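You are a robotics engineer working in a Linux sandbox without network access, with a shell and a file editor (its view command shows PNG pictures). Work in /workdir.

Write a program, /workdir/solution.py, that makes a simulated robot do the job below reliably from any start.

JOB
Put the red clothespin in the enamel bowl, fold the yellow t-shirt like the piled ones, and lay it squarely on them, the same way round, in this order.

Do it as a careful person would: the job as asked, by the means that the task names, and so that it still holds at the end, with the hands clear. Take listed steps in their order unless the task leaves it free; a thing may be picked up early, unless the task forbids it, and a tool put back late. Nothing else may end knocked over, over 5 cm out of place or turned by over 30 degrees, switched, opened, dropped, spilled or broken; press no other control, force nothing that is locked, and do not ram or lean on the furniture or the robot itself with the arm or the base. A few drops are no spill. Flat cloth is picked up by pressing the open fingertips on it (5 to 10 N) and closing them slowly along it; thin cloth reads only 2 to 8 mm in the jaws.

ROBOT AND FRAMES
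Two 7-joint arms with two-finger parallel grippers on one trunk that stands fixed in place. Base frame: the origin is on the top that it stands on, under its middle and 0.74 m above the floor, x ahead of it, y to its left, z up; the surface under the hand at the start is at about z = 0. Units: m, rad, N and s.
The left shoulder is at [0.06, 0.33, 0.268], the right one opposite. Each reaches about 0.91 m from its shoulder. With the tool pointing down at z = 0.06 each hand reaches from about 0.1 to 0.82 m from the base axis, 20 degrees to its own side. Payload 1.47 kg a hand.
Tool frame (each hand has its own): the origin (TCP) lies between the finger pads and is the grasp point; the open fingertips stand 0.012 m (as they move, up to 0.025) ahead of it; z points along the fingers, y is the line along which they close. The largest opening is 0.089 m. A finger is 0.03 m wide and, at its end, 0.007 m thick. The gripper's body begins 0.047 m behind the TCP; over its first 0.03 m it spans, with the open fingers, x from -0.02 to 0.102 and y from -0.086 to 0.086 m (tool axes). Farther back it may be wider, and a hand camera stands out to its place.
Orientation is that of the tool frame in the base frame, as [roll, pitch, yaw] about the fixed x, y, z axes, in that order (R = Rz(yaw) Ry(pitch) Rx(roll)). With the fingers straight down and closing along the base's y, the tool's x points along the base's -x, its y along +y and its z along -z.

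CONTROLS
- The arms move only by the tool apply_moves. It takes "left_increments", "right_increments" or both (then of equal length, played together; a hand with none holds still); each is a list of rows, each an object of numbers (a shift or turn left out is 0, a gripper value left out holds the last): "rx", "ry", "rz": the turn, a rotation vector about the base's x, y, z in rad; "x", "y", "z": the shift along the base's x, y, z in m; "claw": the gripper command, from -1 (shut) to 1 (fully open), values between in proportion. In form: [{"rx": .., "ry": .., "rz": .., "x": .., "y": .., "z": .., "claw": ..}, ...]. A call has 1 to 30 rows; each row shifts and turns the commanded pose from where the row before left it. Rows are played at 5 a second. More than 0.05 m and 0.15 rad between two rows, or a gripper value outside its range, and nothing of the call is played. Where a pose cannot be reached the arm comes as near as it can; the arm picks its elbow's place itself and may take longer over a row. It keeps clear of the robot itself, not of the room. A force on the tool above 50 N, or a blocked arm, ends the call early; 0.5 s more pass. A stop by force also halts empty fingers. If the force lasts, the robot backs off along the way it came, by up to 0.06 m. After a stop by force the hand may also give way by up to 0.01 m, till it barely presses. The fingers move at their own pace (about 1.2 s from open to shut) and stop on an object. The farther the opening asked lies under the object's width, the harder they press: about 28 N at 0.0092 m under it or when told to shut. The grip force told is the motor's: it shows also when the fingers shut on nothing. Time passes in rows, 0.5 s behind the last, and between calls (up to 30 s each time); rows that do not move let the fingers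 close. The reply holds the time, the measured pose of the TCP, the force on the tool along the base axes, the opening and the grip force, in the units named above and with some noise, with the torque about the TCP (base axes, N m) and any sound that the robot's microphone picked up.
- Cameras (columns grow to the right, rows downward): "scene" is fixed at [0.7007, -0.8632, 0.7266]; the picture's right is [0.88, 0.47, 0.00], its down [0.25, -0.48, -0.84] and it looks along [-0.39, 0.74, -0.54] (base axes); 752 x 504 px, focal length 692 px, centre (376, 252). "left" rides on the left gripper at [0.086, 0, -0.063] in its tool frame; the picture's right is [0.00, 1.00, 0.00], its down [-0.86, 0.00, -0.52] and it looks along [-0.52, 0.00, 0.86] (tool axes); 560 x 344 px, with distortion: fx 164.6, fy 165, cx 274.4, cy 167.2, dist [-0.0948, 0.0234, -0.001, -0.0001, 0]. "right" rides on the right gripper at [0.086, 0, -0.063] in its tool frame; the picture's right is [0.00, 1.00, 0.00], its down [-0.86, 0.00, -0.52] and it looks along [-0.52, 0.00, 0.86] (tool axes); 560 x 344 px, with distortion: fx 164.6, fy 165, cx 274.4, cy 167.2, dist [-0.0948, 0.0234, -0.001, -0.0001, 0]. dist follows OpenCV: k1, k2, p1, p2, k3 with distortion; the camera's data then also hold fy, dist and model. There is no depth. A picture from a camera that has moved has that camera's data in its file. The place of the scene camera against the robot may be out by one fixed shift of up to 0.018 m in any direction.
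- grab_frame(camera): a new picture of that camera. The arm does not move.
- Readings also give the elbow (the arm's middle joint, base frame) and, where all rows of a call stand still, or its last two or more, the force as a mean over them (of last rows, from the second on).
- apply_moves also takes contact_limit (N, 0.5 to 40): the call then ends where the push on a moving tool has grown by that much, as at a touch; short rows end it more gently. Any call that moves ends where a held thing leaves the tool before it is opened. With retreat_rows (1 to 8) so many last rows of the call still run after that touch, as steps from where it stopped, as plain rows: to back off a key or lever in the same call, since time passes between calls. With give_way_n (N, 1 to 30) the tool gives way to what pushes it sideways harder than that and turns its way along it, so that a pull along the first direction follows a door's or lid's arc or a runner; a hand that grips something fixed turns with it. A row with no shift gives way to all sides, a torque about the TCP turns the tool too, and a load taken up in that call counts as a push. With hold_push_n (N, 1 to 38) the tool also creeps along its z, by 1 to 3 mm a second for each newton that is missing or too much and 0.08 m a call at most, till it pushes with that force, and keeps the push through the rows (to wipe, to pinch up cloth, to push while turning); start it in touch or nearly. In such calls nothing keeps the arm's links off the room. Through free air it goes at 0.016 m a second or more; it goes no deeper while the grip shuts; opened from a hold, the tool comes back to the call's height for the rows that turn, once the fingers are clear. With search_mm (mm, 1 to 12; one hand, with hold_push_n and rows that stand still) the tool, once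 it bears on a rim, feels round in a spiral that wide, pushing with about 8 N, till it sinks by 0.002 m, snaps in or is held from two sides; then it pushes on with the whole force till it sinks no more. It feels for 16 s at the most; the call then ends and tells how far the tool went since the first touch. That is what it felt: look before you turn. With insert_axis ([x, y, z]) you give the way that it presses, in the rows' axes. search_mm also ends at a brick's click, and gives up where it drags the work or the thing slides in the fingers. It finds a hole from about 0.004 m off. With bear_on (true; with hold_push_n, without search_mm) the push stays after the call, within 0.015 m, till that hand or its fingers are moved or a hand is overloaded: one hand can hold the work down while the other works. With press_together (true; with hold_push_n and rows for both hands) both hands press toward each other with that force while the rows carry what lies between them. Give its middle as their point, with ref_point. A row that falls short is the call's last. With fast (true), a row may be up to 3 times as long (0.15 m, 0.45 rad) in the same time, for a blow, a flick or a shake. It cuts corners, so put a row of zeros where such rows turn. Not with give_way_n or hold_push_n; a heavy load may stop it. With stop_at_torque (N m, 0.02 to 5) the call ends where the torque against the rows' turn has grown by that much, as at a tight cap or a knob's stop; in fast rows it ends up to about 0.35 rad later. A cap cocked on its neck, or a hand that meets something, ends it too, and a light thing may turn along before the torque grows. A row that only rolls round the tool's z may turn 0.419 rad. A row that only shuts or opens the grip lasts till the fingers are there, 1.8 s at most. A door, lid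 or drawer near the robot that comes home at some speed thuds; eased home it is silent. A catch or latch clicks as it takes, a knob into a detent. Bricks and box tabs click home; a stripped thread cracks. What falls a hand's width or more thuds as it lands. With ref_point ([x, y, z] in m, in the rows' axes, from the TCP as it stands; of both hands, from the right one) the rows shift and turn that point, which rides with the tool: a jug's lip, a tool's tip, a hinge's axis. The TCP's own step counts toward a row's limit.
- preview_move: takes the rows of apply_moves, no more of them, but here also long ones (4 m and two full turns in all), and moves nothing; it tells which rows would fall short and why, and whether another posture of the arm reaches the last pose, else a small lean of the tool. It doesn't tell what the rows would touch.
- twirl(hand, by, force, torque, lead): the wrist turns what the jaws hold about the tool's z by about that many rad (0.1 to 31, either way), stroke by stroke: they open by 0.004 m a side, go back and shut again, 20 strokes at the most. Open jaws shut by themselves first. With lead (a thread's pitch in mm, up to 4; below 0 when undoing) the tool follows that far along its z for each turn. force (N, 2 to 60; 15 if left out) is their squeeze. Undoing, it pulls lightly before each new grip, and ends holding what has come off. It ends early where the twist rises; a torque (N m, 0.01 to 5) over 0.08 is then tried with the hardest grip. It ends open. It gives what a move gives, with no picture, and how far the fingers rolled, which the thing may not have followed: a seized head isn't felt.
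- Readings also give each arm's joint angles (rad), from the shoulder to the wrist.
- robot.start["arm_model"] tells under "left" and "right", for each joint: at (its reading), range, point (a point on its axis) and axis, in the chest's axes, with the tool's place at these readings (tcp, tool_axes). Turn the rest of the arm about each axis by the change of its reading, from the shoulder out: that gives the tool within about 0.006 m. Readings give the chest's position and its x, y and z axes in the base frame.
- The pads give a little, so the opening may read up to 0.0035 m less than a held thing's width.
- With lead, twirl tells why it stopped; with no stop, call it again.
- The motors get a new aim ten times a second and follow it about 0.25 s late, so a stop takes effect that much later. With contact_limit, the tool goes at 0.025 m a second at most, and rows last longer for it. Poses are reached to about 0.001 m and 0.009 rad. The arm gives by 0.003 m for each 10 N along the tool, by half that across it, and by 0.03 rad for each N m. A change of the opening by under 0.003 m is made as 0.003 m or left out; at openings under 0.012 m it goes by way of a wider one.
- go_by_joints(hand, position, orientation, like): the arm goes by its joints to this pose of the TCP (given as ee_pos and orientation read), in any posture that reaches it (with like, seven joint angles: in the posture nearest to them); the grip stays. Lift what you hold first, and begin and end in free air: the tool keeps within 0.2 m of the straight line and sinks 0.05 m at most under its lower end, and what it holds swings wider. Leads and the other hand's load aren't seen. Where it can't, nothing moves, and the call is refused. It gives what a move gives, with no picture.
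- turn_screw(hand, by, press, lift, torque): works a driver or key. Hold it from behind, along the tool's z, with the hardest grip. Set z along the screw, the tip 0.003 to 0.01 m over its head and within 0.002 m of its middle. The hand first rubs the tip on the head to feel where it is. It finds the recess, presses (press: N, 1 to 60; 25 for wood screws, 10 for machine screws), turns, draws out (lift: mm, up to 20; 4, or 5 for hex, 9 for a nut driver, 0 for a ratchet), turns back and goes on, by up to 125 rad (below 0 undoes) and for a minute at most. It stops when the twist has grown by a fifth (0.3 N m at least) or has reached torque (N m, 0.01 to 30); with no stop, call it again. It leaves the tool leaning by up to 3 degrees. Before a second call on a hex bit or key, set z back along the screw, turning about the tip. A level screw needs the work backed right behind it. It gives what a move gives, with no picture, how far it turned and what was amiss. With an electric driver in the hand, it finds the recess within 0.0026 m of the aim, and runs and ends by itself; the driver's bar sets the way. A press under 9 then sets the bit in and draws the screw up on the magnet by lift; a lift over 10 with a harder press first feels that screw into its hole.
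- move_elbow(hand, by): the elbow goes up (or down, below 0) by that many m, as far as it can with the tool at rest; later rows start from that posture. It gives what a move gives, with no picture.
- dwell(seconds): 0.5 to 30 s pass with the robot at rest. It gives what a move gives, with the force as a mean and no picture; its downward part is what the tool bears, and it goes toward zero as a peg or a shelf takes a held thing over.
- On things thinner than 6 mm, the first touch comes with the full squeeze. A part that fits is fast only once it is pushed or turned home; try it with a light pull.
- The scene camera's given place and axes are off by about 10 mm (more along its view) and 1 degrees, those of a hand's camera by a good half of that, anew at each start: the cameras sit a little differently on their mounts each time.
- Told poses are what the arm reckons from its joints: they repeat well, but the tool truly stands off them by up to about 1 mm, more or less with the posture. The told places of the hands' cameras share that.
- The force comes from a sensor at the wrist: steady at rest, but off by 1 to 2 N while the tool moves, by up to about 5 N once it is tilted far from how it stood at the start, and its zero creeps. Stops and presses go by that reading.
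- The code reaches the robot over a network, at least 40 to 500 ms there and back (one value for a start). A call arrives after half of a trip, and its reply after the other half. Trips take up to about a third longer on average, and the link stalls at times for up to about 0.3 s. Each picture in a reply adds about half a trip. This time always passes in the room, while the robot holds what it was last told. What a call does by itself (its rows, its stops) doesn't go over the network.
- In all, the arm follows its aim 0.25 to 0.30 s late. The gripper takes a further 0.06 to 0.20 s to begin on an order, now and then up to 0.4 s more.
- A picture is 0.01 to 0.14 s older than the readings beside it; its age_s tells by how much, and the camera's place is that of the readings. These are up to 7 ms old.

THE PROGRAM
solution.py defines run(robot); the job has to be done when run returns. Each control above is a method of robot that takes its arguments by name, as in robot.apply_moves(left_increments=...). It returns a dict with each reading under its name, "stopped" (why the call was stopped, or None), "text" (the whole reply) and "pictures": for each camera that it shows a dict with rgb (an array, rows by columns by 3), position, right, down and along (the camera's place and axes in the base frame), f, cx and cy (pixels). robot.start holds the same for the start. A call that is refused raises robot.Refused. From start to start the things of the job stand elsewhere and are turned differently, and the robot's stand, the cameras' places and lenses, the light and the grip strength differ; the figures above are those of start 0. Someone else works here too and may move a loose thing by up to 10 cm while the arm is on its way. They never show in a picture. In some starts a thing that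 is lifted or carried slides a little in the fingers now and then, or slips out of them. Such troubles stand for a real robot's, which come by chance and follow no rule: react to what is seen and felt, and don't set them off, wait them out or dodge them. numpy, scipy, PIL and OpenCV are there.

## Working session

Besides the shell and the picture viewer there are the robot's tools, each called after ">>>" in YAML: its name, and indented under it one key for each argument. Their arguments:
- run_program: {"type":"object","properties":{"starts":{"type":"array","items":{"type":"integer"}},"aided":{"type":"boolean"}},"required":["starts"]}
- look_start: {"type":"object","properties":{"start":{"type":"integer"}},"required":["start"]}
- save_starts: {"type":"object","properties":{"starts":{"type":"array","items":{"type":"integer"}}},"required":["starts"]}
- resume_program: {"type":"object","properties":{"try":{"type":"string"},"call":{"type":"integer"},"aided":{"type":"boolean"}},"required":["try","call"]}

Start 0 reads:
clock: 0.0
left_ee_pos: [0.3575, 0.1603, 0.3264]
left_orientation: [3.141, 0.0, 3.142]
left_ft_force: [0.0, 0.0, 0.0]
left_torque: [0.0, 0.0, 0.0]
left_finger_gap: 0.0887
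left_grasp_force: 0.1
left_joint angles: [1.098, -0.527, -0.442, 2.196, -0.218, 1.433, -2.402]
left_elbow: [0.0321, 0.4349, 0.5451]
right_ee_pos: [0.3722, -0.1216, 0.3416]
right_orientation: [-3.141, 0.0, 3.142]
right_ft_force: [0.0, 0.0, 0.0]
right_torque: [0.0, 0.0, 0.0]
right_finger_gap: 0.0887
right_grasp_force: 0.1
right_joint angles: [0.995, -0.372, -0.328, 2.063, -0.119, 1.433, -2.438]
right_elbow: [0.041, -0.3899, 0.559]
chest position: [0.0, 0.0001, 0.268]
chest axes: [[1.0, -0.0002, 0.0], [0.0002, 1.0, 0.0], [0.0, 0.0, 1.0]]
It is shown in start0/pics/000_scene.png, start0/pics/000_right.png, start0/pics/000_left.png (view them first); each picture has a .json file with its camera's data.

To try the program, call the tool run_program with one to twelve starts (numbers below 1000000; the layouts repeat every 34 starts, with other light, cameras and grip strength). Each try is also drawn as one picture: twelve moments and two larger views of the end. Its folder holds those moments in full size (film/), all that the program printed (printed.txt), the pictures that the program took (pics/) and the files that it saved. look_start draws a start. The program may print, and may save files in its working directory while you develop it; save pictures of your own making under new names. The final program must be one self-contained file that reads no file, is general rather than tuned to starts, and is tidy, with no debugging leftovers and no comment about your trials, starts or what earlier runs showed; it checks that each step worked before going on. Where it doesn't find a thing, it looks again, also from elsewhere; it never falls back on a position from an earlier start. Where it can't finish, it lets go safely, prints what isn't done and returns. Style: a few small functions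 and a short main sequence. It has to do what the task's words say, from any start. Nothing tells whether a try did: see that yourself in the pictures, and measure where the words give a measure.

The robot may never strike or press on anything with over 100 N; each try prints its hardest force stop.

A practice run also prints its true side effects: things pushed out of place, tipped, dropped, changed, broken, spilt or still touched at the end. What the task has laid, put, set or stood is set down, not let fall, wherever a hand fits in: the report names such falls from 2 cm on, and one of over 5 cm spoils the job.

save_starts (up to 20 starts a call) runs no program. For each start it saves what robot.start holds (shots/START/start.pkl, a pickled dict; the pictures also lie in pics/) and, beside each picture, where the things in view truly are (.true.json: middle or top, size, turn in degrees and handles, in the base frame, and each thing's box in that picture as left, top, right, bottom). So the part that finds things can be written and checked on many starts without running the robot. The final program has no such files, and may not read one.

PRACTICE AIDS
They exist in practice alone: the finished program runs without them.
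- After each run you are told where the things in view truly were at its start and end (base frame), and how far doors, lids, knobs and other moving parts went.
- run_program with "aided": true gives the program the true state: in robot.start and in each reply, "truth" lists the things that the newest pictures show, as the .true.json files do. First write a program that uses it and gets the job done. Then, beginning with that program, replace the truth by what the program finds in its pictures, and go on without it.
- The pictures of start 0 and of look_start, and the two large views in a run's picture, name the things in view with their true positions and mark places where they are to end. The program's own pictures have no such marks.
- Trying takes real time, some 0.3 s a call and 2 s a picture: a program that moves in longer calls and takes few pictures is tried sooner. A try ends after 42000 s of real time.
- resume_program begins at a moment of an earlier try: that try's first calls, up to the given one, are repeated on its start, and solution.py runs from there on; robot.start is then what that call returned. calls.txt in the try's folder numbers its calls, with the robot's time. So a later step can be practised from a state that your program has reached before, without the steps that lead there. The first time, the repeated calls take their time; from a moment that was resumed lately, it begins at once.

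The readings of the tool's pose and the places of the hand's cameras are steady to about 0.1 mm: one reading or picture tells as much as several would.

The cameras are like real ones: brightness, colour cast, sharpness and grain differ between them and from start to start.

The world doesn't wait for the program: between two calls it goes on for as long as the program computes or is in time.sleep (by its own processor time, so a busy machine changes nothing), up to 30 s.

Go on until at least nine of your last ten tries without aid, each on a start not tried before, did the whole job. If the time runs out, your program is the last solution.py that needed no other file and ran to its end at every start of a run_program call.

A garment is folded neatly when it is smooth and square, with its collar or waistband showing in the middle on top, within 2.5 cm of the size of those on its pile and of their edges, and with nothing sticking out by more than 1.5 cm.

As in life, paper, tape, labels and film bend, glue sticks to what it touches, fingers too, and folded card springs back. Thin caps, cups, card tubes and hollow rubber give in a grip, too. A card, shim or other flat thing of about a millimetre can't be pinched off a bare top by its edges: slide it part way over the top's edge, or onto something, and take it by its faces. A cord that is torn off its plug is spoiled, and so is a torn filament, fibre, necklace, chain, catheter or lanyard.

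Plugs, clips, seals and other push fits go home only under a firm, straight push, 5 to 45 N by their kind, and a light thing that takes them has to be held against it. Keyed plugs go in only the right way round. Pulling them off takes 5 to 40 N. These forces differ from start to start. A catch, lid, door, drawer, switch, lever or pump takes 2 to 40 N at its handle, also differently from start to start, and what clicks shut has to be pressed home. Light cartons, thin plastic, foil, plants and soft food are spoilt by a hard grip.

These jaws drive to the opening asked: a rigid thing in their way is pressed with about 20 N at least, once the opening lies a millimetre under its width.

```bash
cd /workdir; ls -laR . | head -50; cat start0/pics/*.json; nproc; free -g; python3 -c "import numpy, scipy, cv2, PIL; print(numpy.__version__, scipy.__version__, cv2.__version__, PIL.__version__)"; python3 --version
```

```text
.:
total 16
drwxr-xr-x  4 agent agent 4096 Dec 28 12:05 .
drwxr-xr-x 22 root  root  4096 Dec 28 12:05 ..
drwxr-xr-x  2 agent agent 4096 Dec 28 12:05 pics
drwxr-xr-x  3 agent agent 4096 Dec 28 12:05 start0

./pics:
total 8
drwxr-xr-x 2 agent agent 4096 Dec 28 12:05 .
drwxr-xr-x 4 agent agent 4096 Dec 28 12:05 ..

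./start0:
total 12
drwxr-xr-x 3 agent agent 4096 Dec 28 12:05 .
drwxr-xr-x 4 agent agent 4096 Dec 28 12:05 ..
drwxr-xr-x 2 agent agent 4096 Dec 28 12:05 pics

./start0/pics:
total 1084
drwxr-xr-x 2 agent agent   4096 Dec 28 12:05 .
drwxr-xr-x 3 agent agent   4096 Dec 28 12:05 ..
-rw-r--r-- 1 agent agent    269 Jan  1  1970 000_left.json
-rw-r--r-- 1 agent agent 269719 Jan  1  1970 000_left.png
-rw-r--r-- 1 agent agent    274 Jan  1  1970 000_right.json
-rw-r--r-- 1 agent agent 247406 Jan  1  1970 000_right.png
-rw-r--r-- 1 agent agent    196 Jan  1  1970 000_scene.json
-rw-r--r-- 1 agent agent 567549 Jan  1  1970 000_scene.png
{"position": [0.2707, 0.1605, 0.3902], "right": [0.0006, 1.0, 0.0004], "down": [0.856, -0.0008, 0.517], "along": [0.517, 0.0001, -0.856], "f": 164.6, "cx": 274.4, "cy": 167.2, "fy": 165.0, "dist": [-0.0948, 0.0234, -0.001, -0.0001, 0], "model": "radial", "age_s": 0.04}{"position": [0.286, -0.1218, 0.4044], "right": [0.0011, 1.0, 0.0002], "down": [0.8561, -0.001, 0.5169], "along": [0.5169, -0.0003, -0.8561], "f": 164.6, "cx": 274.4, "cy": 167.2, "fy": 165.0, "dist": [-0.0948, 0.0234, -0.001, -0.0001, 0], "model": "radial", "age_s": 0.026}{"position": [0.7007, -0.8632, 0.7266], "right": [0.8843, 0.467, 0.0], "down": [0.2538, -0.4805, -0.8395], "along": [-0.392, 0.7423, -0.5434], "f": 692.4, "cx": 376.0, "cy": 252.0, "age_s": 0.063}2
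               total        used        free      shared  buff/cache   available
Mem:               3           0           3           0           0           3
Swap:              0           0           0
2.3.5 1.16.1 4.12.0 12.3.0
Python 3.13.15
```

View /workdir/start0/pics/000_scene.png

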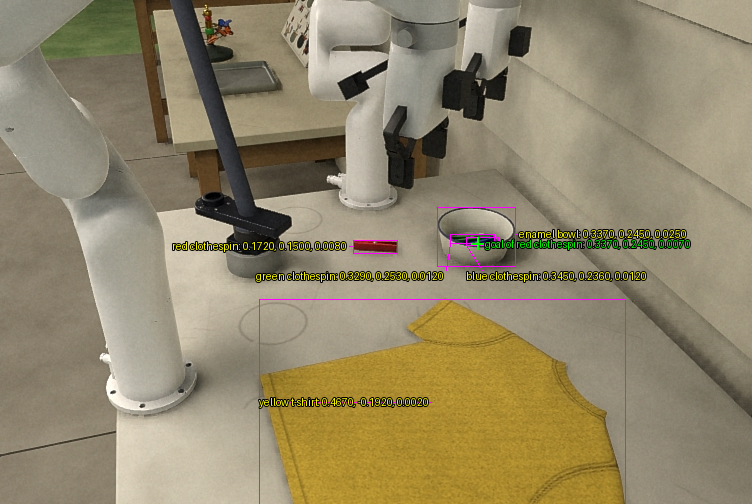

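View /workdir/start0/pics/000_right.png

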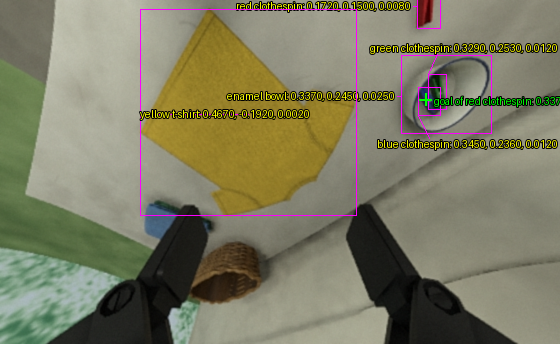

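View /workdir/start0/pics/000_left.png

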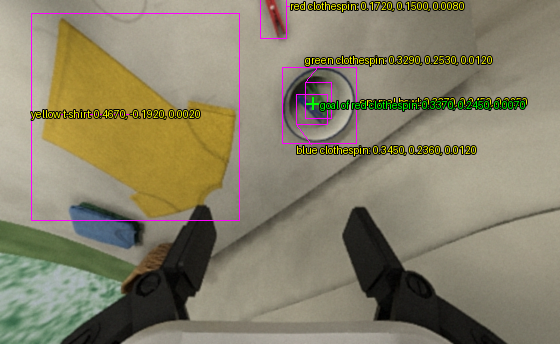

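>>> save_starts:
  starts: [0,1,2,3,4,5,6,7,8,9,10,11,12,13,14,15,16]

```text
shots/0: start.pkl, pics/000_scene.true.json, pics/000_right.true.json, pics/000_left.true.json
shots/1: start.pkl, pics/000_scene.true.json, pics/000_right.true.json, pics/000_left.true.json
shots/2: start.pkl, pics/000_scene.true.json, pics/000_right.true.json, pics/000_left.true.json
shots/3: start.pkl, pics/000_scene.true.json, pics/000_right.true.json, pics/000_left.true.json
shots/4: start.pkl, pics/000_scene.true.json, pics/000_right.true.json, pics/000_left.true.json
shots/5: start.pkl, pics/000_scene.true.json, pics/000_right.true.json, pics/000_left.true.json
shots/6: start.pkl, pics/000_scene.true.json, pics/000_right.true.json, pics/000_left.true.json
shots/7: start.pkl, pics/000_scene.true.json, pics/000_right.true.json, pics/000_left.true.json
shots/8: start.pkl, pics/000_scene.true.json, pics/000_right.true.json, pics/000_left.true.json
shots/9: start.pkl, pics/000_scene.true.json, pics/000_right.true.json, pics/000_left.true.json
shots/10: start.pkl, pics/000_scene.true.json, pics/000_right.true.json, pics/000_left.true.json
shots/11: start.pkl, pics/000_scene.true.json, pics/000_right.true.json, pics/000_left.true.json
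shots/12: start.pkl, pics/000_scene.true.json, pics/000_right.true.json, pics/000_left.true.json
shots/13: start.pkl, pics/000_scene.true.json, pics/000_right.true.json, pics/000_left.true.json
shots/14: start.pkl, pics/000_scene.true.json, pics/000_right.true.json, pics/000_left.true.json
shots/15: start.pkl, pics/000_scene.true.json, pics/000_right.true.json, pics/000_left.true.json
shots/16: start.pkl, pics/000_scene.true.json, pics/000_right.true.json, pics/000_left.true.json
```

>>> look_start:
  start: 1

```text
clock: 0.0
left_ee_pos: [0.4235, 0.1862, 0.2381]
left_orientation: [-3.142, 0.0, -3.141]
left_ft_force: [0.0, 0.0, 0.0]
left_torque: [0.0, 0.0, 0.0]
left_finger_gap: 0.0889
left_grasp_force: 0.1
left_joint angles: [0.663, -0.279, -0.264, 2.29, -0.079, 1.122, -2.698]
left_elbow: [0.0432, 0.3602, 0.564]
right_ee_pos: [0.4292, -0.1729, 0.298]
right_orientation: [3.142, 0.0, 3.141]
right_ft_force: [0.0, 0.0, 0.0]
right_torque: [0.0, 0.0, 0.0]
right_finger_gap: 0.0889
right_grasp_force: 0.0
right_joint angles: [1.435, -0.44, -0.86, 2.1, -0.337, 1.353, -2.442]
right_elbow: [0.0869, -0.4281, 0.5479]
chest position: [-0.0001, -0.0002, 0.2679]
chest axes: [[1.0, 0.0, 0.0], [0.0, 1.0, 0.0], [0.0, 0.0, 1.0]]
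pictures: runs/002_start1/pics/000_scene.png, runs/002_start1/pics/000_right.png, runs/002_start1/pics/000_left.png
```

>>> save_starts:
  starts: [17,18,19,20,21,22,23,24,25,26,27,28,29,30,31,32,33]

```text
shots/17: start.pkl, pics/000_scene.true.json, pics/000_right.true.json, pics/000_left.true.json
shots/18: start.pkl, pics/000_scene.true.json, pics/000_right.true.json, pics/000_left.true.json
shots/19: start.pkl, pics/000_scene.true.json, pics/000_right.true.json, pics/000_left.true.json
shots/20: start.pkl, pics/000_scene.true.json, pics/000_right.true.json, pics/000_left.true.json
shots/21: start.pkl, pics/000_scene.true.json, pics/000_right.true.json, pics/000_left.true.json
shots/22: start.pkl, pics/000_scene.true.json, pics/000_right.true.json, pics/000_left.true.json
shots/23: start.pkl, pics/000_scene.true.json, pics/000_right.true.json, pics/000_left.true.json
shots/24: start.pkl, pics/000_scene.true.json, pics/000_right.true.json, pics/000_left.true.json
shots/25: start.pkl, pics/000_scene.true.json, pics/000_right.true.json, pics/000_left.true.json
shots/26: start.pkl, pics/000_scene.true.json, pics/000_right.true.json, pics/000_left.true.json
shots/27: start.pkl, pics/000_scene.true.json, pics/000_right.true.json, pics/000_left.true.json
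shots/28: start.pkl, pics/000_scene.true.json, pics/000_right.true.json, pics/000_left.true.json
shots/29: start.pkl, pics/000_scene.true.json, pics/000_right.true.json, pics/000_left.true.json
shots/30: start.pkl, pics/000_scene.true.json, pics/000_right.true.json, pics/000_left.true.json
shots/31: start.pkl, pics/000_scene.true.json, pics/000_right.true.json, pics/000_left.true.json
shots/32: start.pkl, pics/000_scene.true.json, pics/000_right.true.json, pics/000_left.true.json
shots/33: start.pkl, pics/000_scene.true.json, pics/000_right.true.json, pics/000_left.true.json
```

```bash
cd /workdir; ls shots/0 shots/0/pics; for c in scene right left; do cat shots/0/pics/000_$c.true.json; echo; done; python3 -c "
import pickle
s=pickle.load(open('shots/0/start.pkl','rb'))
for k,v in s.items():
    if k=='pictures':
        for c,p in v.items(): print(c,{a:(b if a!='rgb' else b.shape) for a,b in p.items()})
    else: print(k,v)
"
```

```text
shots/0:
pics
start.pkl

shots/0/pics:
000_left.json
000_left.png
000_left.true.json
000_right.json
000_right.png
000_right.true.json
000_scene.json
000_scene.png
000_scene.true.json
{"time_s": 0.0, "things": [{"name": "red clothespin", "centre": [0.172, 0.15, 0.008], "size": [0.084, 0.016, 0.016], "yaw": -156.0, "tilt": 0, "foot_top_z": [0.0, 0.016], "box": [353, 240, 397, 253]}, {"name": "enamel bowl", "centre": [0.337, 0.245, 0.025], "size": [0.144, 0.144, 0.051], "yaw": -138.0, "tilt": 0, "foot_top_z": [0.0, 0.051], "box": [437, 207, 515, 266]}, {"name": "yellow t-shirt", "centre": [0.467, -0.192, 0.002], "corners": [[0.365, 0.066, 0.003], [0.186, -0.243, 0.002], [0.426, -0.475, 0.002], [0.728, -0.285, 0.003]], "top_z": 0.008, "own_corners": [[0.426, -0.475, 0.002], [0.186, -0.243, 0.002], [0.365, 0.066, 0.003], [0.728, -0.285, 0.003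]], "lies_open": 1.0, "neck": [0.608, -0.046, 0.002], "box": [259, 299, 625, 504]}, {"name": "blue clothespin", "centre": [0.345, 0.236, 0.012], "size": [0.084, 0.016, 0.016], "yaw": -130.0, "tilt": 0, "foot_top_z": [0.004, 0.02], "box": [466, 237, 498, 245]}, {"name": "green clothespin", "centre": [0.329, 0.253, 0.012], "size": [0.084, 0.016, 0.016], "yaw": 38.0, "tilt": 0, "foot_top_z": [0.004, 0.02], "box": [450, 234, 494, 243]}]}
{"time_s": 0.0, "things": [{"name": "red clothespin", "centre": [0.172, 0.15, 0.008], "size": [0.084, 0.016, 0.016], "yaw": -156.0, "tilt": 0, "foot_top_z": [0.0, 0.016], "box": [417, -47, 440, 28]}, {"name": "enamel bowl", "centre": [0.337, 0.245, 0.025], "size": [0.144, 0.144, 0.051], "yaw": -138.0, "tilt": 0, "foot_top_z": [0.0, 0.051], "box": [401, 55, 491, 133]}, {"name": "yellow t-shirt", "centre": [0.467, -0.192, 0.002], "corners": [[0.365, 0.066, 0.003], [0.186, -0.243, 0.002], [0.426, -0.475, 0.002], [0.728, -0.285, 0.003]], "top_z": 0.008, "own_corners": [[0.426, -0.475, 0.002], [0.186, -0.243, 0.002], [0.365, 0.066, 0.003], [0.728, -0.285, 0.003]], "lies_open": 1.0, "neck": [0.608, -0.046, 0.002], "box": [140, 9, 356, 215]}, {"name": "blue clothespin", "centre": [0.345, 0.236, 0.012], "size": [0.084, 0.016, 0.016], "yaw": -130.0, "tilt": 0, "foot_top_z": [0.004, 0.02], "box": [418, 87, 440, 115]}, {"name": "green clothespin", "centre": [0.329, 0.253, 0.012], "size": [0.084, 0.016, 0.016], "yaw": 38.0, "tilt": 0, "foot_top_z": [0.004, 0.02], "box": [428, 74, 446, 109]}]}
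{"time_s": 0.0, "things": [{"name": "red clothespin", "centre": [0.172, 0.15, 0.008], "size": [0.084, 0.016, 0.016], "yaw": -156.0, "tilt": 0, "foot_top_z": [0.0, 0.016], "box": [260, -23, 286, 38]}, {"name": "enamel bowl", "centre": [0.337, 0.245, 0.025], "size": [0.144, 0.144, 0.051], "yaw": -138.0, "tilt": 0, "foot_top_z": [0.0, 0.051], "box": [282, 67, 356, 143]}, {"name": "yellow t-shirt", "centre": [0.467, -0.192, 0.002], "corners": [[0.365, 0.066, 0.003], [0.186, -0.243, 0.002], [0.426, -0.475, 0.002], [0.728, -0.285, 0.003]], "top_z": 0.008, "own_corners": [[0.426, -0.475, 0.002], [0.186, -0.243, 0.002], [0.365, 0.066, 0.003], [0.728, -0.285, 0.003]], "lies_open": 1.0, "neck": [0.608, -0.046, 0.002], "box": [31, 13, 239, 220]}, {"name": "blue clothespin", "centre": [0.345, 0.236, 0.012], "size": [0.084, 0.016, 0.016], "yaw": -130.0, "tilt": 0, "foot_top_z": [0.004, 0.02], "box": [296, 94, 327, 124]}, {"name": "green clothespin", "centre": [0.329, 0.253, 0.012], "size": [0.084, 0.016, 0.016], "yaw": 38.0, "tilt": 0, "foot_top_z": [0.004, 0.02], "box": [305, 82, 331, 118]}]}
stopped None
text clock: 0.0
left_ee_pos: [0.3575, 0.1603, 0.3264]
left_orientation: [3.141, 0.0, 3.142]
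left_ft_force: [0.0, 0.0, 0.0]
left_torque: [0.0, 0.0, 0.0]
left_finger_gap: 0.0887
left_grasp_force: 0.1
left_joint angles: [1.098, -0.527, -0.442, 2.196, -0.218, 1.433, -2.402]
left_elbow: [0.0321, 0.4349, 0.5451]
right_ee_pos: [0.3722, -0.1216, 0.3416]
right_orientation: [-3.141, 0.0, 3.142]
right_ft_force: [0.0, 0.0, 0.0]
right_torque: [0.0, 0.0, 0.0]
right_finger_gap: 0.0887
right_grasp_force: 0.1
right_joint angles: [0.995, -0.372, -0.328, 2.063, -0.119, 1.433, -2.438]
right_elbow: [0.041, -0.3899, 0.559]
chest position: [0.0, 0.0001, 0.268]
chest axes: [[1.0, -0.0002, 0.0], [0.0002, 1.0, 0.0], [0.0, 0.0, 1.0]]
clock 0.0
left_ee_pos [0.3575, 0.1603, 0.3264]
left_orientation [3.141, 0.0, 3.142]
left_ft_force [0.0, 0.0, 0.0]
left_torque [0.0, 0.0, 0.0]
left_finger_gap 0.0887
left_grasp_force 0.1
left_joint angles [1.098, -0.527, -0.442, 2.196, -0.218, 1.433, -2.402]
left_elbow [0.0321, 0.4349, 0.5451]
right_ee_pos [0.3722, -0.1216, 0.3416]
right_orientation [-3.141, 0.0, 3.142]
right_ft_force [0.0, 0.0, 0.0]
right_torque [0.0, 0.0, 0.0]
right_finger_gap 0.0887
right_grasp_force 0.1
right_joint angles [0.995, -0.372, -0.328, 2.063, -0.119, 1.433, -2.438]
right_elbow [0.041, -0.3899, 0.559]
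chest position [0.0, 0.0001, 0.268]
chest axes [[1.0, -0.0002, 0.0], [0.0002, 1.0, 0.0], [0.0, 0.0, 1.0]]
scene {'position': array([ 0.7007, -0.8632,  0.7266]), 'right': array([0.8843, 0.467 , 0.    ]), 'down': array([ 0.2538, -0.4805, -0.8395]), 'along': array([-0.392 ,  0.7423, -0.5434]), 'f': 692.4, 'cx': 376.0, 'cy': 252.0, 'age_s': 0.063, 'rgb': (504, 752, 3)}
right {'position': array([ 0.286 , -0.1218,  0.4044]), 'right': array([1.1e-03, 1.0e+00, 2.0e-04]), 'down': array([ 0.8561, -0.001 ,  0.5169]), 'along': array([ 5.169e-01, -3.000e-04, -8.561e-01]), 'f': 164.6, 'cx': 274.4, 'cy': 167.2, 'fy': 165.0, 'dist': array([-0.0948,  0.0234, -0.001 , -0.0001,  0.    ]), 'model': 'radial', 'age_s': 0.026, 'rgb': (344, 560, 3)}
left {'position': array([0.2707, 0.1605, 0.3902]), 'right': array([6.e-04, 1.e+00, 4.e-04]), 'down': array([ 8.56e-01, -8.00e-04,  5.17e-01]), 'along': array([ 5.17e-01,  1.00e-04, -8.56e-01]), 'f': 164.6, 'cx': 274.4, 'cy': 167.2, 'fy': 165.0, 'dist': array([-0.0948,  0.0234, -0.001 , -0.0001,  0.    ]), 'model': 'radial', 'age_s': 0.04, 'rgb': (344, 560, 3)}
arm_model {'left': {'at': [1.09746, -0.52674, -0.44209, 2.19528, -0.21886, 1.43379, -2.40175], 'range': [[-3.05433, 3.05433], [-2.02458, 2.05949], [-3.05433, 3.05433], [-0.05236, 3.15905], [-3.05433, 3.05433], [-1.65806, 3.10669], [-3.05433, 3.05433]], 'point': [[0.06, 0.33, 0.0], [0.06, 0.33, 0.0], [-0.0071, 0.4611, 0.2533], [0.0316, 0.4348, 0.2772], [0.3012, 0.2116, 0.3053], [0.3012, 0.2116, 0.3053], [0.3574, 0.1604, 0.2082]], 'axis': [[0.0, 0.0, -1.0], [0.8901, 0.4558, 0.0], [0.2291, -0.4474, -0.8645], [0.6359, 0.7412, -0.2151], [-0.7319, 0.6676, 0.1368], [0.6739, 0.7388, 0.0], [0.0002, -0.0002, 1.0]], 'slides': [False, False, False, False, False, False, False], 'tcp': [0.3573, 0.1605, 0.0584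], 'tool_axes': [[-1.0, -0.0004, 0.0002], [-0.0004, 1.0, 0.0002], [-0.0002, 0.0002, -1.0]]}, 'right': {'at': [0.99414, -0.37245, -0.32899, 2.06333, -0.11886, 1.43361, -2.43875], 'range': [[-3.05433, 3.05433], [-2.02458, 2.05949], [-3.05433, 3.05433], [-0.05236, 3.15905], [-3.05433, 3.05433], [-1.65806, 3.10669], [-3.05433, 3.05433]], 'point': [[0.06, -0.33, 0.0], [0.06, -0.33, 0.0], [0.0019, -0.4194, 0.2729], [0.0413, -0.3898, 0.291], [0.3142, -0.1708, 0.3204], [0.3142, -0.1708, 0.3204], [0.3722, -0.1217, 0.2233]], 'axis': [[0.0, 0.0, 1.0], [-0.8383, 0.5452, 0.0], [-0.1984, -0.3051, 0.9314], [-0.6293, 0.7682, 0.1175], [0.7559, 0.6402, -0.1369], [-0.6463, 0.7631, 0.0002], [-0.0002, 0.0, -1.0]], 'slides': [False, False, False, False, False, False, False], 'tcp': [0.3721, -0.1217, 0.0736], 'tool_axes': [[-1.0, 0.0002, 0.0003], [0.0002, 1.0, 0.0], [-0.0002, 0.0, -1.0]]}}
```

View /workdir/runs/002_start1/pics/000_scene.png

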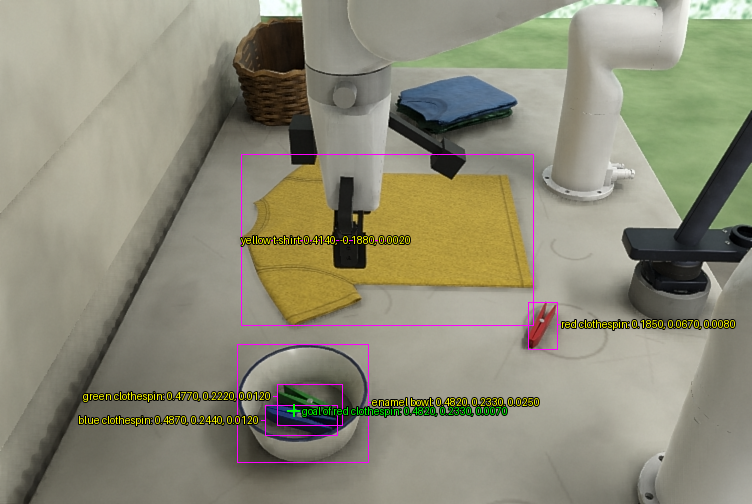

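```bash
cd /workdir; mkdir -p dev view; cat > dev/sheet.py <<'E'
import pickle, numpy as np, cv2, json
for g in range(0,34,9):
    ims=[]
    for i in range(g,g+9):
        if i<34:
            s=pickle.load(open(f'shots/{i}/start.pkl','rb'))
            im=cv2.resize(s['pictures']['scene']['rgb'],(600,402),interpolation=cv2.INTER_AREA)[:,:,::-1].copy()
            cv2.putText(im,str(i),(5,25),0,0.9,(0,0,255),2)
        else: im=np.zeros((402,600,3),np.uint8)
        ims.append(im)
    cv2.imwrite(f'view/sheet{g}.png',np.vstack([np.hstack(ims[r*3:r*3+3]) for r in range(3)]))
for i in range(34):
    th={}
    for c in ['scene','left','right']:
        for t in json.load(open(f'shots/{i}/pics/000_{c}.true.json'))['things']: th[t['name']]=t
    s=pickle.load(open(f'shots/{i}/start.pkl','rb'))
    print(i,'cam',s['pictures']['scene']['position'], s['pictures']['scene']['rgb'].shape)
    for n,t in th.items():
        if 'blue cl' in n or 'green cl' in n: continue
        print('   ',n,{k:v for k,v in t.items() if k not in('name','box','corners','tilt','foot_top_z')})
E
python3 dev/sheet.py
```

```text
0 cam [ 0.7007 -0.8632  0.7266] (504, 752, 3)
    red clothespin {'centre': [0.172, 0.15, 0.008], 'size': [0.084, 0.016, 0.016], 'yaw': -156.0}
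    enamel bowl {'centre': [0.337, 0.245, 0.025], 'size': [0.144, 0.144, 0.051], 'yaw': -138.0}
    yellow t-shirt {'centre': [0.467, -0.192, 0.002], 'top_z': 0.008, 'own_corners': [[0.426, -0.475, 0.002], [0.186, -0.243, 0.002], [0.365, 0.066, 0.003], [0.728, -0.285, 0.003]], 'lies_open': 1.0, 'neck': [0.608, -0.046, 0.002]}
1 cam [0.3647 0.7733 0.6354] (504, 752, 3)
    red clothespin {'centre': [0.185, 0.067, 0.008], 'size': [0.084, 0.016, 0.016], 'yaw': 64.0}
    enamel bowl {'centre': [0.482, 0.233, 0.025], 'size': [0.144, 0.144, 0.051], 'yaw': -23.0}
    yellow t-shirt {'centre': [0.414, -0.188, 0.002], 'top_z': 0.008, 'own_corners': [[0.183, -0.355, 0.002], [0.182, -0.022, 0.002], [0.529, 0.065, 0.003], [0.529, -0.44, 0.003]], 'lies_open': 1.0, 'neck': [0.617, -0.188, 0.002]}
2 cam [ 0.531  -0.6234  0.6242] (504, 752, 3)
    red clothespin {'centre': [0.092, 0.059, 0.008], 'size': [0.084, 0.016, 0.016], 'yaw': -16.0}
    enamel bowl {'centre': [0.356, 0.246, 0.025], 'size': [0.144, 0.144, 0.051], 'yaw': 114.0}
    yellow t-shirt {'centre': [0.491, -0.13, 0.002], 'top_z': 0.008, 'own_corners': [[0.462, -0.414, 0.002], [0.213, -0.193, 0.002], [0.377, 0.123, 0.003], [0.756, -0.211, 0.003]], 'lies_open': 1.0, 'neck': [0.625, 0.022, 0.002]}
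3 cam [-0.1814 -0.3154  0.8565] (504, 752, 3)
    red clothespin {'centre': [0.13, 0.105, 0.008], 'size': [0.084, 0.016, 0.016], 'yaw': 12.0}
    enamel bowl {'centre': [0.416, 0.168, 0.025], 'size': [0.144, 0.144, 0.051], 'yaw': 100.0}
    yellow t-shirt {'centre': [0.419, -0.236, 0.002], 'top_z': 0.01, 'own_corners': [[0.181, -0.394, 0.002], [0.194, -0.061, 0.002], [0.543, 0.011, 0.003], [0.524, -0.493, 0.003]], 'lies_open': 1.0, 'neck': [0.622, -0.244, 0.002]}
4 cam [0.2277 0.6619 0.6948] (504, 752, 3)
    red clothespin {'centre': [0.335, 0.115, 0.008], 'size': [0.084, 0.016, 0.016], 'yaw': -173.0}
    enamel bowl {'centre': [0.593, 0.186, 0.025], 'size': [0.144, 0.144, 0.051], 'yaw': -38.0}
    yellow t-shirt {'centre': [0.403, -0.184, 0.002], 'top_z': 0.009, 'own_corners': [[0.18, -0.362, 0.002], [0.163, -0.029, 0.002], [0.505, 0.074, 0.003], [0.53, -0.43, 0.003]], 'lies_open': 1.0, 'neck': [0.606, -0.173, 0.002]}
5 cam [ 0.6069 -0.3315  0.8175] (504, 752, 3)
    red clothespin {'centre': [0.309, 0.223, 0.008], 'size': [0.084, 0.016, 0.016], 'yaw': -106.0}
    enamel bowl {'centre': [0.451, 0.196, 0.025], 'size': [0.144, 0.144, 0.051], 'yaw': 34.0}
    yellow t-shirt {'centre': [0.387, -0.156, 0.002], 'top_z': 0.008, 'own_corners': [[0.15, -0.315, 0.002], [0.161, 0.018, 0.002], [0.51, 0.092, 0.003], [0.494, -0.412, 0.003]], 'lies_open': 1.0, 'neck': [0.59, -0.163, 0.002]}
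6 cam [-0.3561  0.4202  0.7979] (504, 752, 3)
    red clothespin {'centre': [0.049, 0.111, 0.008], 'size': [0.084, 0.016, 0.016], 'yaw': -111.0}
    enamel bowl {'centre': [0.425, 0.279, 0.025], 'size': [0.144, 0.144, 0.051], 'yaw': 1.0}
    yellow t-shirt {'centre': [0.361, -0.081, 0.002], 'top_z': 0.008, 'own_corners': [[0.125, -0.241, 0.002], [0.135, 0.092, 0.002], [0.483, 0.168, 0.003], [0.468, -0.337, 0.003]], 'lies_open': 1.0, 'neck': [0.564, -0.087, 0.002]}
7 cam [0.1922 0.6929 0.6011] (504, 752, 3)
    red clothespin {'centre': [0.454, 0.047, 0.008], 'size': [0.084, 0.016, 0.016], 'yaw': 144.0}
    enamel bowl {'centre': [0.615, 0.199, 0.025], 'size': [0.144, 0.144, 0.051], 'yaw': 74.0}
    yellow t-shirt {'centre': [0.399, -0.247, 0.002], 'top_z': 0.009, 'own_corners': [[0.178, -0.427, 0.002], [0.158, -0.095, 0.002], [0.498, 0.011, 0.003], [0.53, -0.491, 0.003]], 'lies_open': 1.0, 'neck': [0.601, -0.234, 0.002]}
8 cam [0.1867 0.7535 0.7078] (504, 752, 3)
    red clothespin {'centre': [0.298, 0.06, 0.008], 'size': [0.084, 0.016, 0.016], 'yaw': 136.0}
    enamel bowl {'centre': [0.366, 0.363, 0.025], 'size': [0.144, 0.144, 0.051], 'yaw': 109.0}
    yellow t-shirt {'centre': [0.413, -0.206, 0.002], 'top_z': 0.008, 'own_corners': [[0.193, -0.387, 0.002], [0.171, -0.055, 0.002], [0.51, 0.054, 0.003], [0.545, -0.45, 0.003]], 'lies_open': 1.0, 'neck': [0.615, -0.192, 0.002]}
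9 cam [-0.152   0.4099  0.8496] (504, 752, 3)
    red clothespin {'centre': [0.289, 0.16, 0.008], 'size': [0.084, 0.016, 0.016], 'yaw': -47.0}
    enamel bowl {'centre': [0.5, 0.397, 0.025], 'size': [0.144, 0.144, 0.051], 'yaw': -100.0}
    yellow t-shirt {'centre': [0.438, -0.101, 0.002], 'top_z': 0.008, 'own_corners': [[0.205, -0.265, 0.002], [0.209, 0.068, 0.002], [0.556, 0.15, 0.003], [0.55, -0.355, 0.003]], 'lies_open': 1.0, 'neck': [0.641, -0.104, 0.002]}
10 cam [-0.1084 -0.4473  0.7936] (504, 752, 3)
    red clothespin {'centre': [0.145, 0.207, 0.008], 'size': [0.084, 0.016, 0.016], 'yaw': -177.0}
    enamel bowl {'centre': [0.5, 0.143, 0.025], 'size': [0.144, 0.144, 0.051], 'yaw': -88.0}
    yellow t-shirt {'centre': [0.431, -0.179, 0.002], 'top_z': 0.009, 'own_corners': [[0.162, -0.274, 0.002], [0.255, 0.045, 0.002], [0.611, 0.032, 0.003], [0.471, -0.453, 0.003]], 'lies_open': 1.0, 'neck': [0.626, -0.235, 0.002]}
11 cam [-0.0086 -0.3602  0.8088] (504, 752, 3)
    red clothespin {'centre': [0.124, 0.069, 0.008], 'size': [0.084, 0.016, 0.016], 'yaw': -15.0}
    enamel bowl {'centre': [0.184, 0.198, 0.025], 'size': [0.144, 0.144, 0.051], 'yaw': -147.0}
    yellow t-shirt {'centre': [0.406, -0.114, 0.002], 'top_z': 0.008, 'own_corners': [[0.359, -0.396, 0.002], [0.124, -0.16, 0.002], [0.31, 0.145, 0.003], [0.665, -0.213, 0.003]], 'lies_open': 1.0, 'neck': [0.55, 0.028, 0.002]}
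    folded blue t-shirt {'centre': [0.636, -0.456, 0.031], 'size': [0.189, 0.229, 0.021], 'yaw': -13.0}
    folded green t-shirt {'centre': [0.648, -0.45, 0.01], 'size': [0.189, 0.229, 0.021], 'yaw': -16.0}
12 cam [-0.3237 -0.5487  1.0205] (504, 752, 3)
    red clothespin {'centre': [0.215, 0.127, 0.008], 'size': [0.084, 0.016, 0.016], 'yaw': 52.0}
    enamel bowl {'centre': [0.172, -0.045, 0.025], 'size': [0.144, 0.144, 0.051], 'yaw': 68.0}
    yellow t-shirt {'centre': [0.51, -0.163, 0.002], 'top_z': 0.01, 'own_corners': [[0.465, -0.445, 0.002], [0.229, -0.211, 0.002], [0.411, 0.096, 0.003], [0.77, -0.259, 0.003]], 'lies_open': 1.0, 'neck': [0.653, -0.019, 0.002]}
13 cam [ 0.7854 -0.1744  0.7014] (504, 752, 3)
    red clothespin {'centre': [0.215, 0.086, 0.008], 'size': [0.084, 0.016, 0.016], 'yaw': 36.0}
    enamel bowl {'centre': [0.295, 0.233, 0.025], 'size': [0.144, 0.144, 0.051], 'yaw': 98.0}
    yellow t-shirt {'centre': [0.446, -0.167, 0.002], 'top_z': 0.008, 'own_corners': [[0.401, -0.449, 0.002], [0.164, -0.214, 0.002], [0.347, 0.092, 0.003], [0.706, -0.263, 0.003]], 'lies_open': 1.0, 'neck': [0.588, -0.023, 0.002]}
14 cam [ 0.716  -0.065   0.7883] (504, 752, 3)
    red clothespin {'centre': [0.19, 0.053, 0.008], 'size': [0.084, 0.016, 0.016], 'yaw': 43.0}
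    enamel bowl {'centre': [0.292, 0.211, 0.025], 'size': [0.144, 0.144, 0.051], 'yaw': -25.0}
    yellow t-shirt {'centre': [0.461, -0.174, 0.002], 'top_z': 0.008, 'own_corners': [[0.428, -0.457, 0.002], [0.182, -0.232, 0.002], [0.352, 0.081, 0.003], [0.725, -0.259, 0.003]], 'lies_open': 1.0, 'neck': [0.598, -0.024, 0.002]}
15 cam [ 0.8038 -0.3088  0.6526] (504, 752, 3)
    red clothespin {'centre': [0.197, 0.077, 0.008], 'size': [0.084, 0.016, 0.016], 'yaw': -71.0}
    enamel bowl {'centre': [0.322, 0.204, 0.025], 'size': [0.144, 0.144, 0.051], 'yaw': -117.0}
    yellow t-shirt {'centre': [0.484, -0.153, 0.002], 'top_z': 0.008, 'own_corners': [[0.438, -0.434, 0.002], [0.202, -0.199, 0.002], [0.387, 0.107, 0.003], [0.743, -0.25, 0.003]], 'lies_open': 1.0, 'neck': [0.627, -0.009, 0.002]}
16 cam [0.2766 0.6801 0.8664] (504, 752, 3)
    red clothespin {'centre': [0.199, 0.316, 0.008], 'size': [0.084, 0.016, 0.016], 'yaw': 79.0}
    enamel bowl {'centre': [0.473, 0.37, 0.025], 'size': [0.144, 0.144, 0.051], 'yaw': -21.0}
    yellow t-shirt {'centre': [0.364, -0.104, 0.002], 'top_z': 0.008, 'own_corners': [[0.114, -0.241, 0.002], [0.154, 0.089, 0.002], [0.508, 0.133, 0.003], [0.448, -0.368, 0.003]], 'lies_open': 1.0, 'neck': [0.565, -0.128, 0.002]}
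17 cam [-0.015  -0.3872  0.7488] (504, 752, 3)
    red clothespin {'centre': [0.326, 0.204, 0.008], 'size': [0.084, 0.016, 0.016], 'yaw': 105.0}
    enamel bowl {'centre': [0.465, 0.169, 0.025], 'size': [0.144, 0.144, 0.051], 'yaw': -129.0}
    yellow t-shirt {'centre': [0.397, -0.205, 0.002], 'top_z': 0.008, 'own_corners': [[0.161, -0.365, 0.002], [0.171, -0.032, 0.002], [0.519, 0.044, 0.003], [0.504, -0.461, 0.003]], 'lies_open': 1.0, 'neck': [0.6, -0.211, 0.002]}
18 cam [-0.0275 -0.3937  0.7837] (504, 752, 3)
    red clothespin {'centre': [0.253, -0.064, 0.008], 'size': [0.084, 0.016, 0.016], 'yaw': 46.0}
    enamel bowl {'centre': [0.216, 0.164, 0.025], 'size': [0.144, 0.144, 0.051], 'yaw': 163.0}
    yellow t-shirt {'centre': [0.469, -0.185, 0.002], 'top_z': 0.009, 'own_corners': [[0.405, -0.463, 0.002], [0.185, -0.212, 0.002], [0.389, 0.081, 0.003], [0.721, -0.299, 0.003]], 'lies_open': 1.0, 'neck': [0.622, -0.051, 0.002]}
19 cam [0.0252 0.3696 0.7744] (504, 752, 3)
    red clothespin {'centre': [0.152, -0.012, 0.008], 'size': [0.084, 0.016, 0.016], 'yaw': 70.0}
    enamel bowl {'centre': [0.308, 0.015, 0.025], 'size': [0.144, 0.144, 0.051], 'yaw': 179.0}
    yellow t-shirt {'centre': [0.384, -0.25, 0.002], 'top_z': 0.008, 'own_corners': [[0.153, -0.417, 0.002], [0.153, -0.084, 0.002], [0.499, 0.002, 0.003], [0.499, -0.502, 0.003]], 'lies_open': 1.0, 'neck': [0.587, -0.25, 0.002]}
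    folded blue t-shirt {'centre': [0.267, -0.59, 0.031], 'size': [0.189, 0.229, 0.021], 'yaw': -75.0}
    folded green t-shirt {'centre': [0.28, -0.588, 0.01], 'size': [0.189, 0.229, 0.021], 'yaw': -78.0}
20 cam [ 0.8299 -0.2378  0.7125] (504, 752, 3)
    red clothespin {'centre': [0.2, 0.012, 0.008], 'size': [0.084, 0.016, 0.016], 'yaw': -146.0}
    enamel bowl {'centre': [0.227, 0.272, 0.025], 'size': [0.144, 0.144, 0.051], 'yaw': 105.0}
    yellow t-shirt {'centre': [0.504, -0.158, 0.002], 'top_z': 0.009, 'own_corners': [[0.456, -0.44, 0.002], [0.222, -0.202, 0.002], [0.408, 0.102, 0.003], [0.762, -0.258, 0.003]], 'lies_open': 1.0, 'neck': [0.648, -0.016, 0.002]}
    folded blue t-shirt {'centre': [0.692, -0.55, 0.031], 'size': [0.189, 0.229, 0.021], 'yaw': -33.0}
    folded green t-shirt {'centre': [0.7, -0.54, 0.01], 'size': [0.189, 0.229, 0.021], 'yaw': -35.0}
21 cam [-0.0134 -0.4369  0.7413] (504, 752, 3)
    red clothespin {'centre': [0.307, 0.171, 0.008], 'size': [0.084, 0.016, 0.016], 'yaw': -33.0}
    enamel bowl {'centre': [0.477, 0.181, 0.025], 'size': [0.144, 0.144, 0.051], 'yaw': -158.0}
    yellow t-shirt {'centre': [0.384, -0.2, 0.002], 'top_z': 0.008, 'own_corners': [[0.153, -0.367, 0.002], [0.153, -0.034, 0.002], [0.499, 0.052, 0.003], [0.499, -0.452, 0.003]], 'lies_open': 1.0, 'neck': [0.587, -0.2, 0.002]}
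    folded blue t-shirt {'centre': [0.237, -0.518, 0.031], 'size': [0.189, 0.229, 0.021], 'yaw': -95.0}
22 cam [0.1722 0.5843 0.6414] (504, 752, 3)
    red clothespin {'centre': [0.583, 0.169, 0.008], 'size': [0.084, 0.016, 0.016], 'yaw': -166.0}
    enamel bowl {'centre': [0.343, 0.036, 0.025], 'size': [0.144, 0.144, 0.051], 'yaw': -112.0}
    yellow t-shirt {'centre': [0.384, -0.3, 0.002], 'top_z': 0.008, 'own_corners': [[0.153, -0.467, 0.002], [0.153, -0.134, 0.002], [0.499, -0.048, 0.003], [0.499, -0.552, 0.003]], 'lies_open': 1.0, 'neck': [0.587, -0.3, 0.002]}
23 cam [ 0.7464 -0.153   0.7267] (504, 752, 3)
    red clothespin {'centre': [0.167, -0.077, 0.008], 'size': [0.084, 0.016, 0.016], 'yaw': 160.0}
    enamel bowl {'centre': [0.241, 0.155, 0.025], 'size': [0.144, 0.144, 0.051], 'yaw': -98.0}
    yellow t-shirt {'centre': [0.475, -0.195, 0.002], 'top_z': 0.008, 'own_corners': [[0.428, -0.477, 0.002], [0.194, -0.24, 0.002], [0.379, 0.065, 0.003], [0.735, -0.293, 0.003]], 'lies_open': 1.0, 'neck': [0.619, -0.052, 0.002]}
    folded blue t-shirt {'centre': [0.685, -0.475, 0.031], 'size': [0.189, 0.229, 0.021], 'yaw': -76.0}
    folded green t-shirt {'centre': [0.692, -0.478, 0.01], 'size': [0.189, 0.229, 0.021], 'yaw': -79.0}
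24 cam [ 0.3895 -0.6729  0.6177] (504, 752, 3)
    red clothespin {'centre': [0.174, 0.26, 0.008], 'size': [0.084, 0.016, 0.016], 'yaw': 31.0}
    enamel bowl {'centre': [0.497, 0.259, 0.025], 'size': [0.144, 0.144, 0.051], 'yaw': -62.0}
    yellow t-shirt {'centre': [0.295, -0.113, 0.002], 'top_z': 0.008, 'own_corners': [[0.037, -0.235, 0.002], [0.097, 0.092, 0.002], [0.454, 0.114, 0.003], [0.362, -0.382, 0.003]], 'lies_open': 1.0, 'neck': [0.494, -0.15, 0.002]}
25 cam [0.5348 0.636  0.6424] (504, 752, 3)
    red clothespin {'centre': [0.307, -0.06, 0.008], 'size': [0.084, 0.016, 0.016], 'yaw': 7.0}
    enamel bowl {'centre': [0.504, 0.168, 0.025], 'size': [0.144, 0.144, 0.051], 'yaw': 28.0}
    yellow t-shirt {'centre': [0.429, -0.305, 0.002], 'top_z': 0.009, 'own_corners': [[0.185, -0.452, 0.002], [0.212, -0.12, 0.002], [0.564, -0.062, 0.003], [0.523, -0.565, 0.003]], 'lies_open': 1.0, 'neck': [0.631, -0.321, 0.002]}
26 cam [ 0.7609 -0.0745  0.8053] (504, 752, 3)
    red clothespin {'centre': [0.114, 0.176, 0.008], 'size': [0.084, 0.016, 0.016], 'yaw': -40.0}
    enamel bowl {'centre': [0.315, 0.201, 0.025], 'size': [0.144, 0.144, 0.051], 'yaw': -157.0}
    yellow t-shirt {'centre': [0.419, -0.187, 0.002], 'top_z': 0.008, 'own_corners': [[0.443, -0.471, 0.002], [0.157, -0.3, 0.002], [0.261, 0.041, 0.003], [0.694, -0.218, 0.003]], 'lies_open': 1.0, 'neck': [0.523, -0.013, 0.002]}
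27 cam [-0.0598 -0.3402  0.8728] (504, 752, 3)
    red clothespin {'centre': [0.216, 0.102, 0.008], 'size': [0.084, 0.016, 0.016], 'yaw': -65.0}
    enamel bowl {'centre': [0.569, 0.172, 0.025], 'size': [0.144, 0.144, 0.051], 'yaw': -128.0}
    yellow t-shirt {'centre': [0.425, -0.22, 0.002], 'top_z': 0.008, 'own_corners': [[0.195, -0.388, 0.002], [0.192, -0.055, 0.002], [0.538, 0.033, 0.003], [0.542, -0.472, 0.003]], 'lies_open': 1.0, 'neck': [0.628, -0.219, 0.002]}
28 cam [0.2112 1.09   1.5055] (504, 752, 3)
    red clothespin {'centre': [0.186, 0.206, 0.008], 'size': [0.084, 0.016, 0.016], 'yaw': -12.0}
    enamel bowl {'centre': [0.409, 0.405, 0.025], 'size': [0.144, 0.144, 0.051], 'yaw': 70.0}
    yellow t-shirt {'centre': [0.34, -0.067, 0.002], 'top_z': 0.008, 'own_corners': [[0.077, -0.177, 0.002], [0.152, 0.147, 0.002], [0.509, 0.152, 0.003], [0.395, -0.339, 0.003]], 'lies_open': 1.0, 'neck': [0.537, -0.113, 0.002]}
29 cam [ 0.4004 -0.5674  0.6037] (504, 752, 3)
    red clothespin {'centre': [0.418, 0.226, 0.008], 'size': [0.084, 0.016, 0.016], 'yaw': -71.0}
    enamel bowl {'centre': [0.489, 0.389, 0.025], 'size': [0.144, 0.144, 0.051], 'yaw': 136.0}
    yellow t-shirt {'centre': [0.309, -0.082, 0.002], 'top_z': 0.009, 'own_corners': [[0.058, -0.218, 0.002], [0.101, 0.113, 0.002], [0.455, 0.154, 0.003], [0.39, -0.346, 0.002]], 'lies_open': 1.0, 'neck': [0.51, -0.108, 0.002]}
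30 cam [-0.1686 -0.3473  0.8173] (504, 752, 3)
    red clothespin {'centre': [0.18, 0.113, 0.008], 'size': [0.084, 0.016, 0.016], 'yaw': 52.0}
    enamel bowl {'centre': [0.444, 0.162, 0.025], 'size': [0.144, 0.144, 0.051], 'yaw': 24.0}
    yellow t-shirt {'centre': [0.386, -0.219, 0.002], 'top_z': 0.009, 'own_corners': [[0.164, -0.398, 0.002], [0.146, -0.065, 0.002], [0.486, 0.039, 0.003], [0.515, -0.464, 0.003]], 'lies_open': 1.0, 'neck': [0.589, -0.207, 0.002]}
31 cam [0.5026 0.9964 0.6993] (504, 752, 3)
    red clothespin {'centre': [0.317, 0.237, 0.008], 'size': [0.084, 0.016, 0.016], 'yaw': 171.0}
    enamel bowl {'centre': [0.168, 0.5, 0.025], 'size': [0.144, 0.144, 0.051], 'yaw': 102.0}
    yellow t-shirt {'centre': [0.368, -0.015, 0.002], 'top_z': 0.008, 'own_corners': [[0.135, -0.18, 0.002], [0.138, 0.153, 0.002], [0.485, 0.236, 0.003], [0.481, -0.268, 0.003]], 'lies_open': 1.0, 'neck': [0.571, -0.016, 0.002]}
32 cam [0.6347 0.4204 0.8285] (504, 752, 3)
    red clothespin {'centre': [0.277, 0.337, 0.008], 'size': [0.084, 0.016, 0.016], 'yaw': -8.0}
    enamel bowl {'centre': [0.474, 0.224, 0.025], 'size': [0.144, 0.144, 0.051], 'yaw': -128.0}
    yellow t-shirt {'centre': [0.418, -0.17, 0.002], 'top_z': 0.008, 'own_corners': [[0.189, -0.34, 0.002], [0.184, -0.007, 0.002], [0.529, 0.084, 0.003], [0.537, -0.42, 0.003]], 'lies_open': 1.0, 'neck': [0.621, -0.167, 0.002]}
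33 cam [-0.029  -0.2872  0.8285] (504, 752, 3)
    red clothespin {'centre': [0.393, 0.09, 0.008], 'size': [0.084, 0.016, 0.016], 'yaw': 132.0}
    enamel bowl {'centre': [0.624, 0.195, 0.025], 'size': [0.144, 0.144, 0.051], 'yaw': -29.0}
    yellow t-shirt {'centre': [0.406, -0.204, 0.002], 'top_z': 0.008, 'own_corners': [[0.181, -0.379, 0.002], [0.169, -0.046, 0.002], [0.512, 0.053, 0.003], [0.53, -0.452, 0.003]], 'lies_open': 1.0, 'neck': [0.609, -0.196, 0.002]}
```

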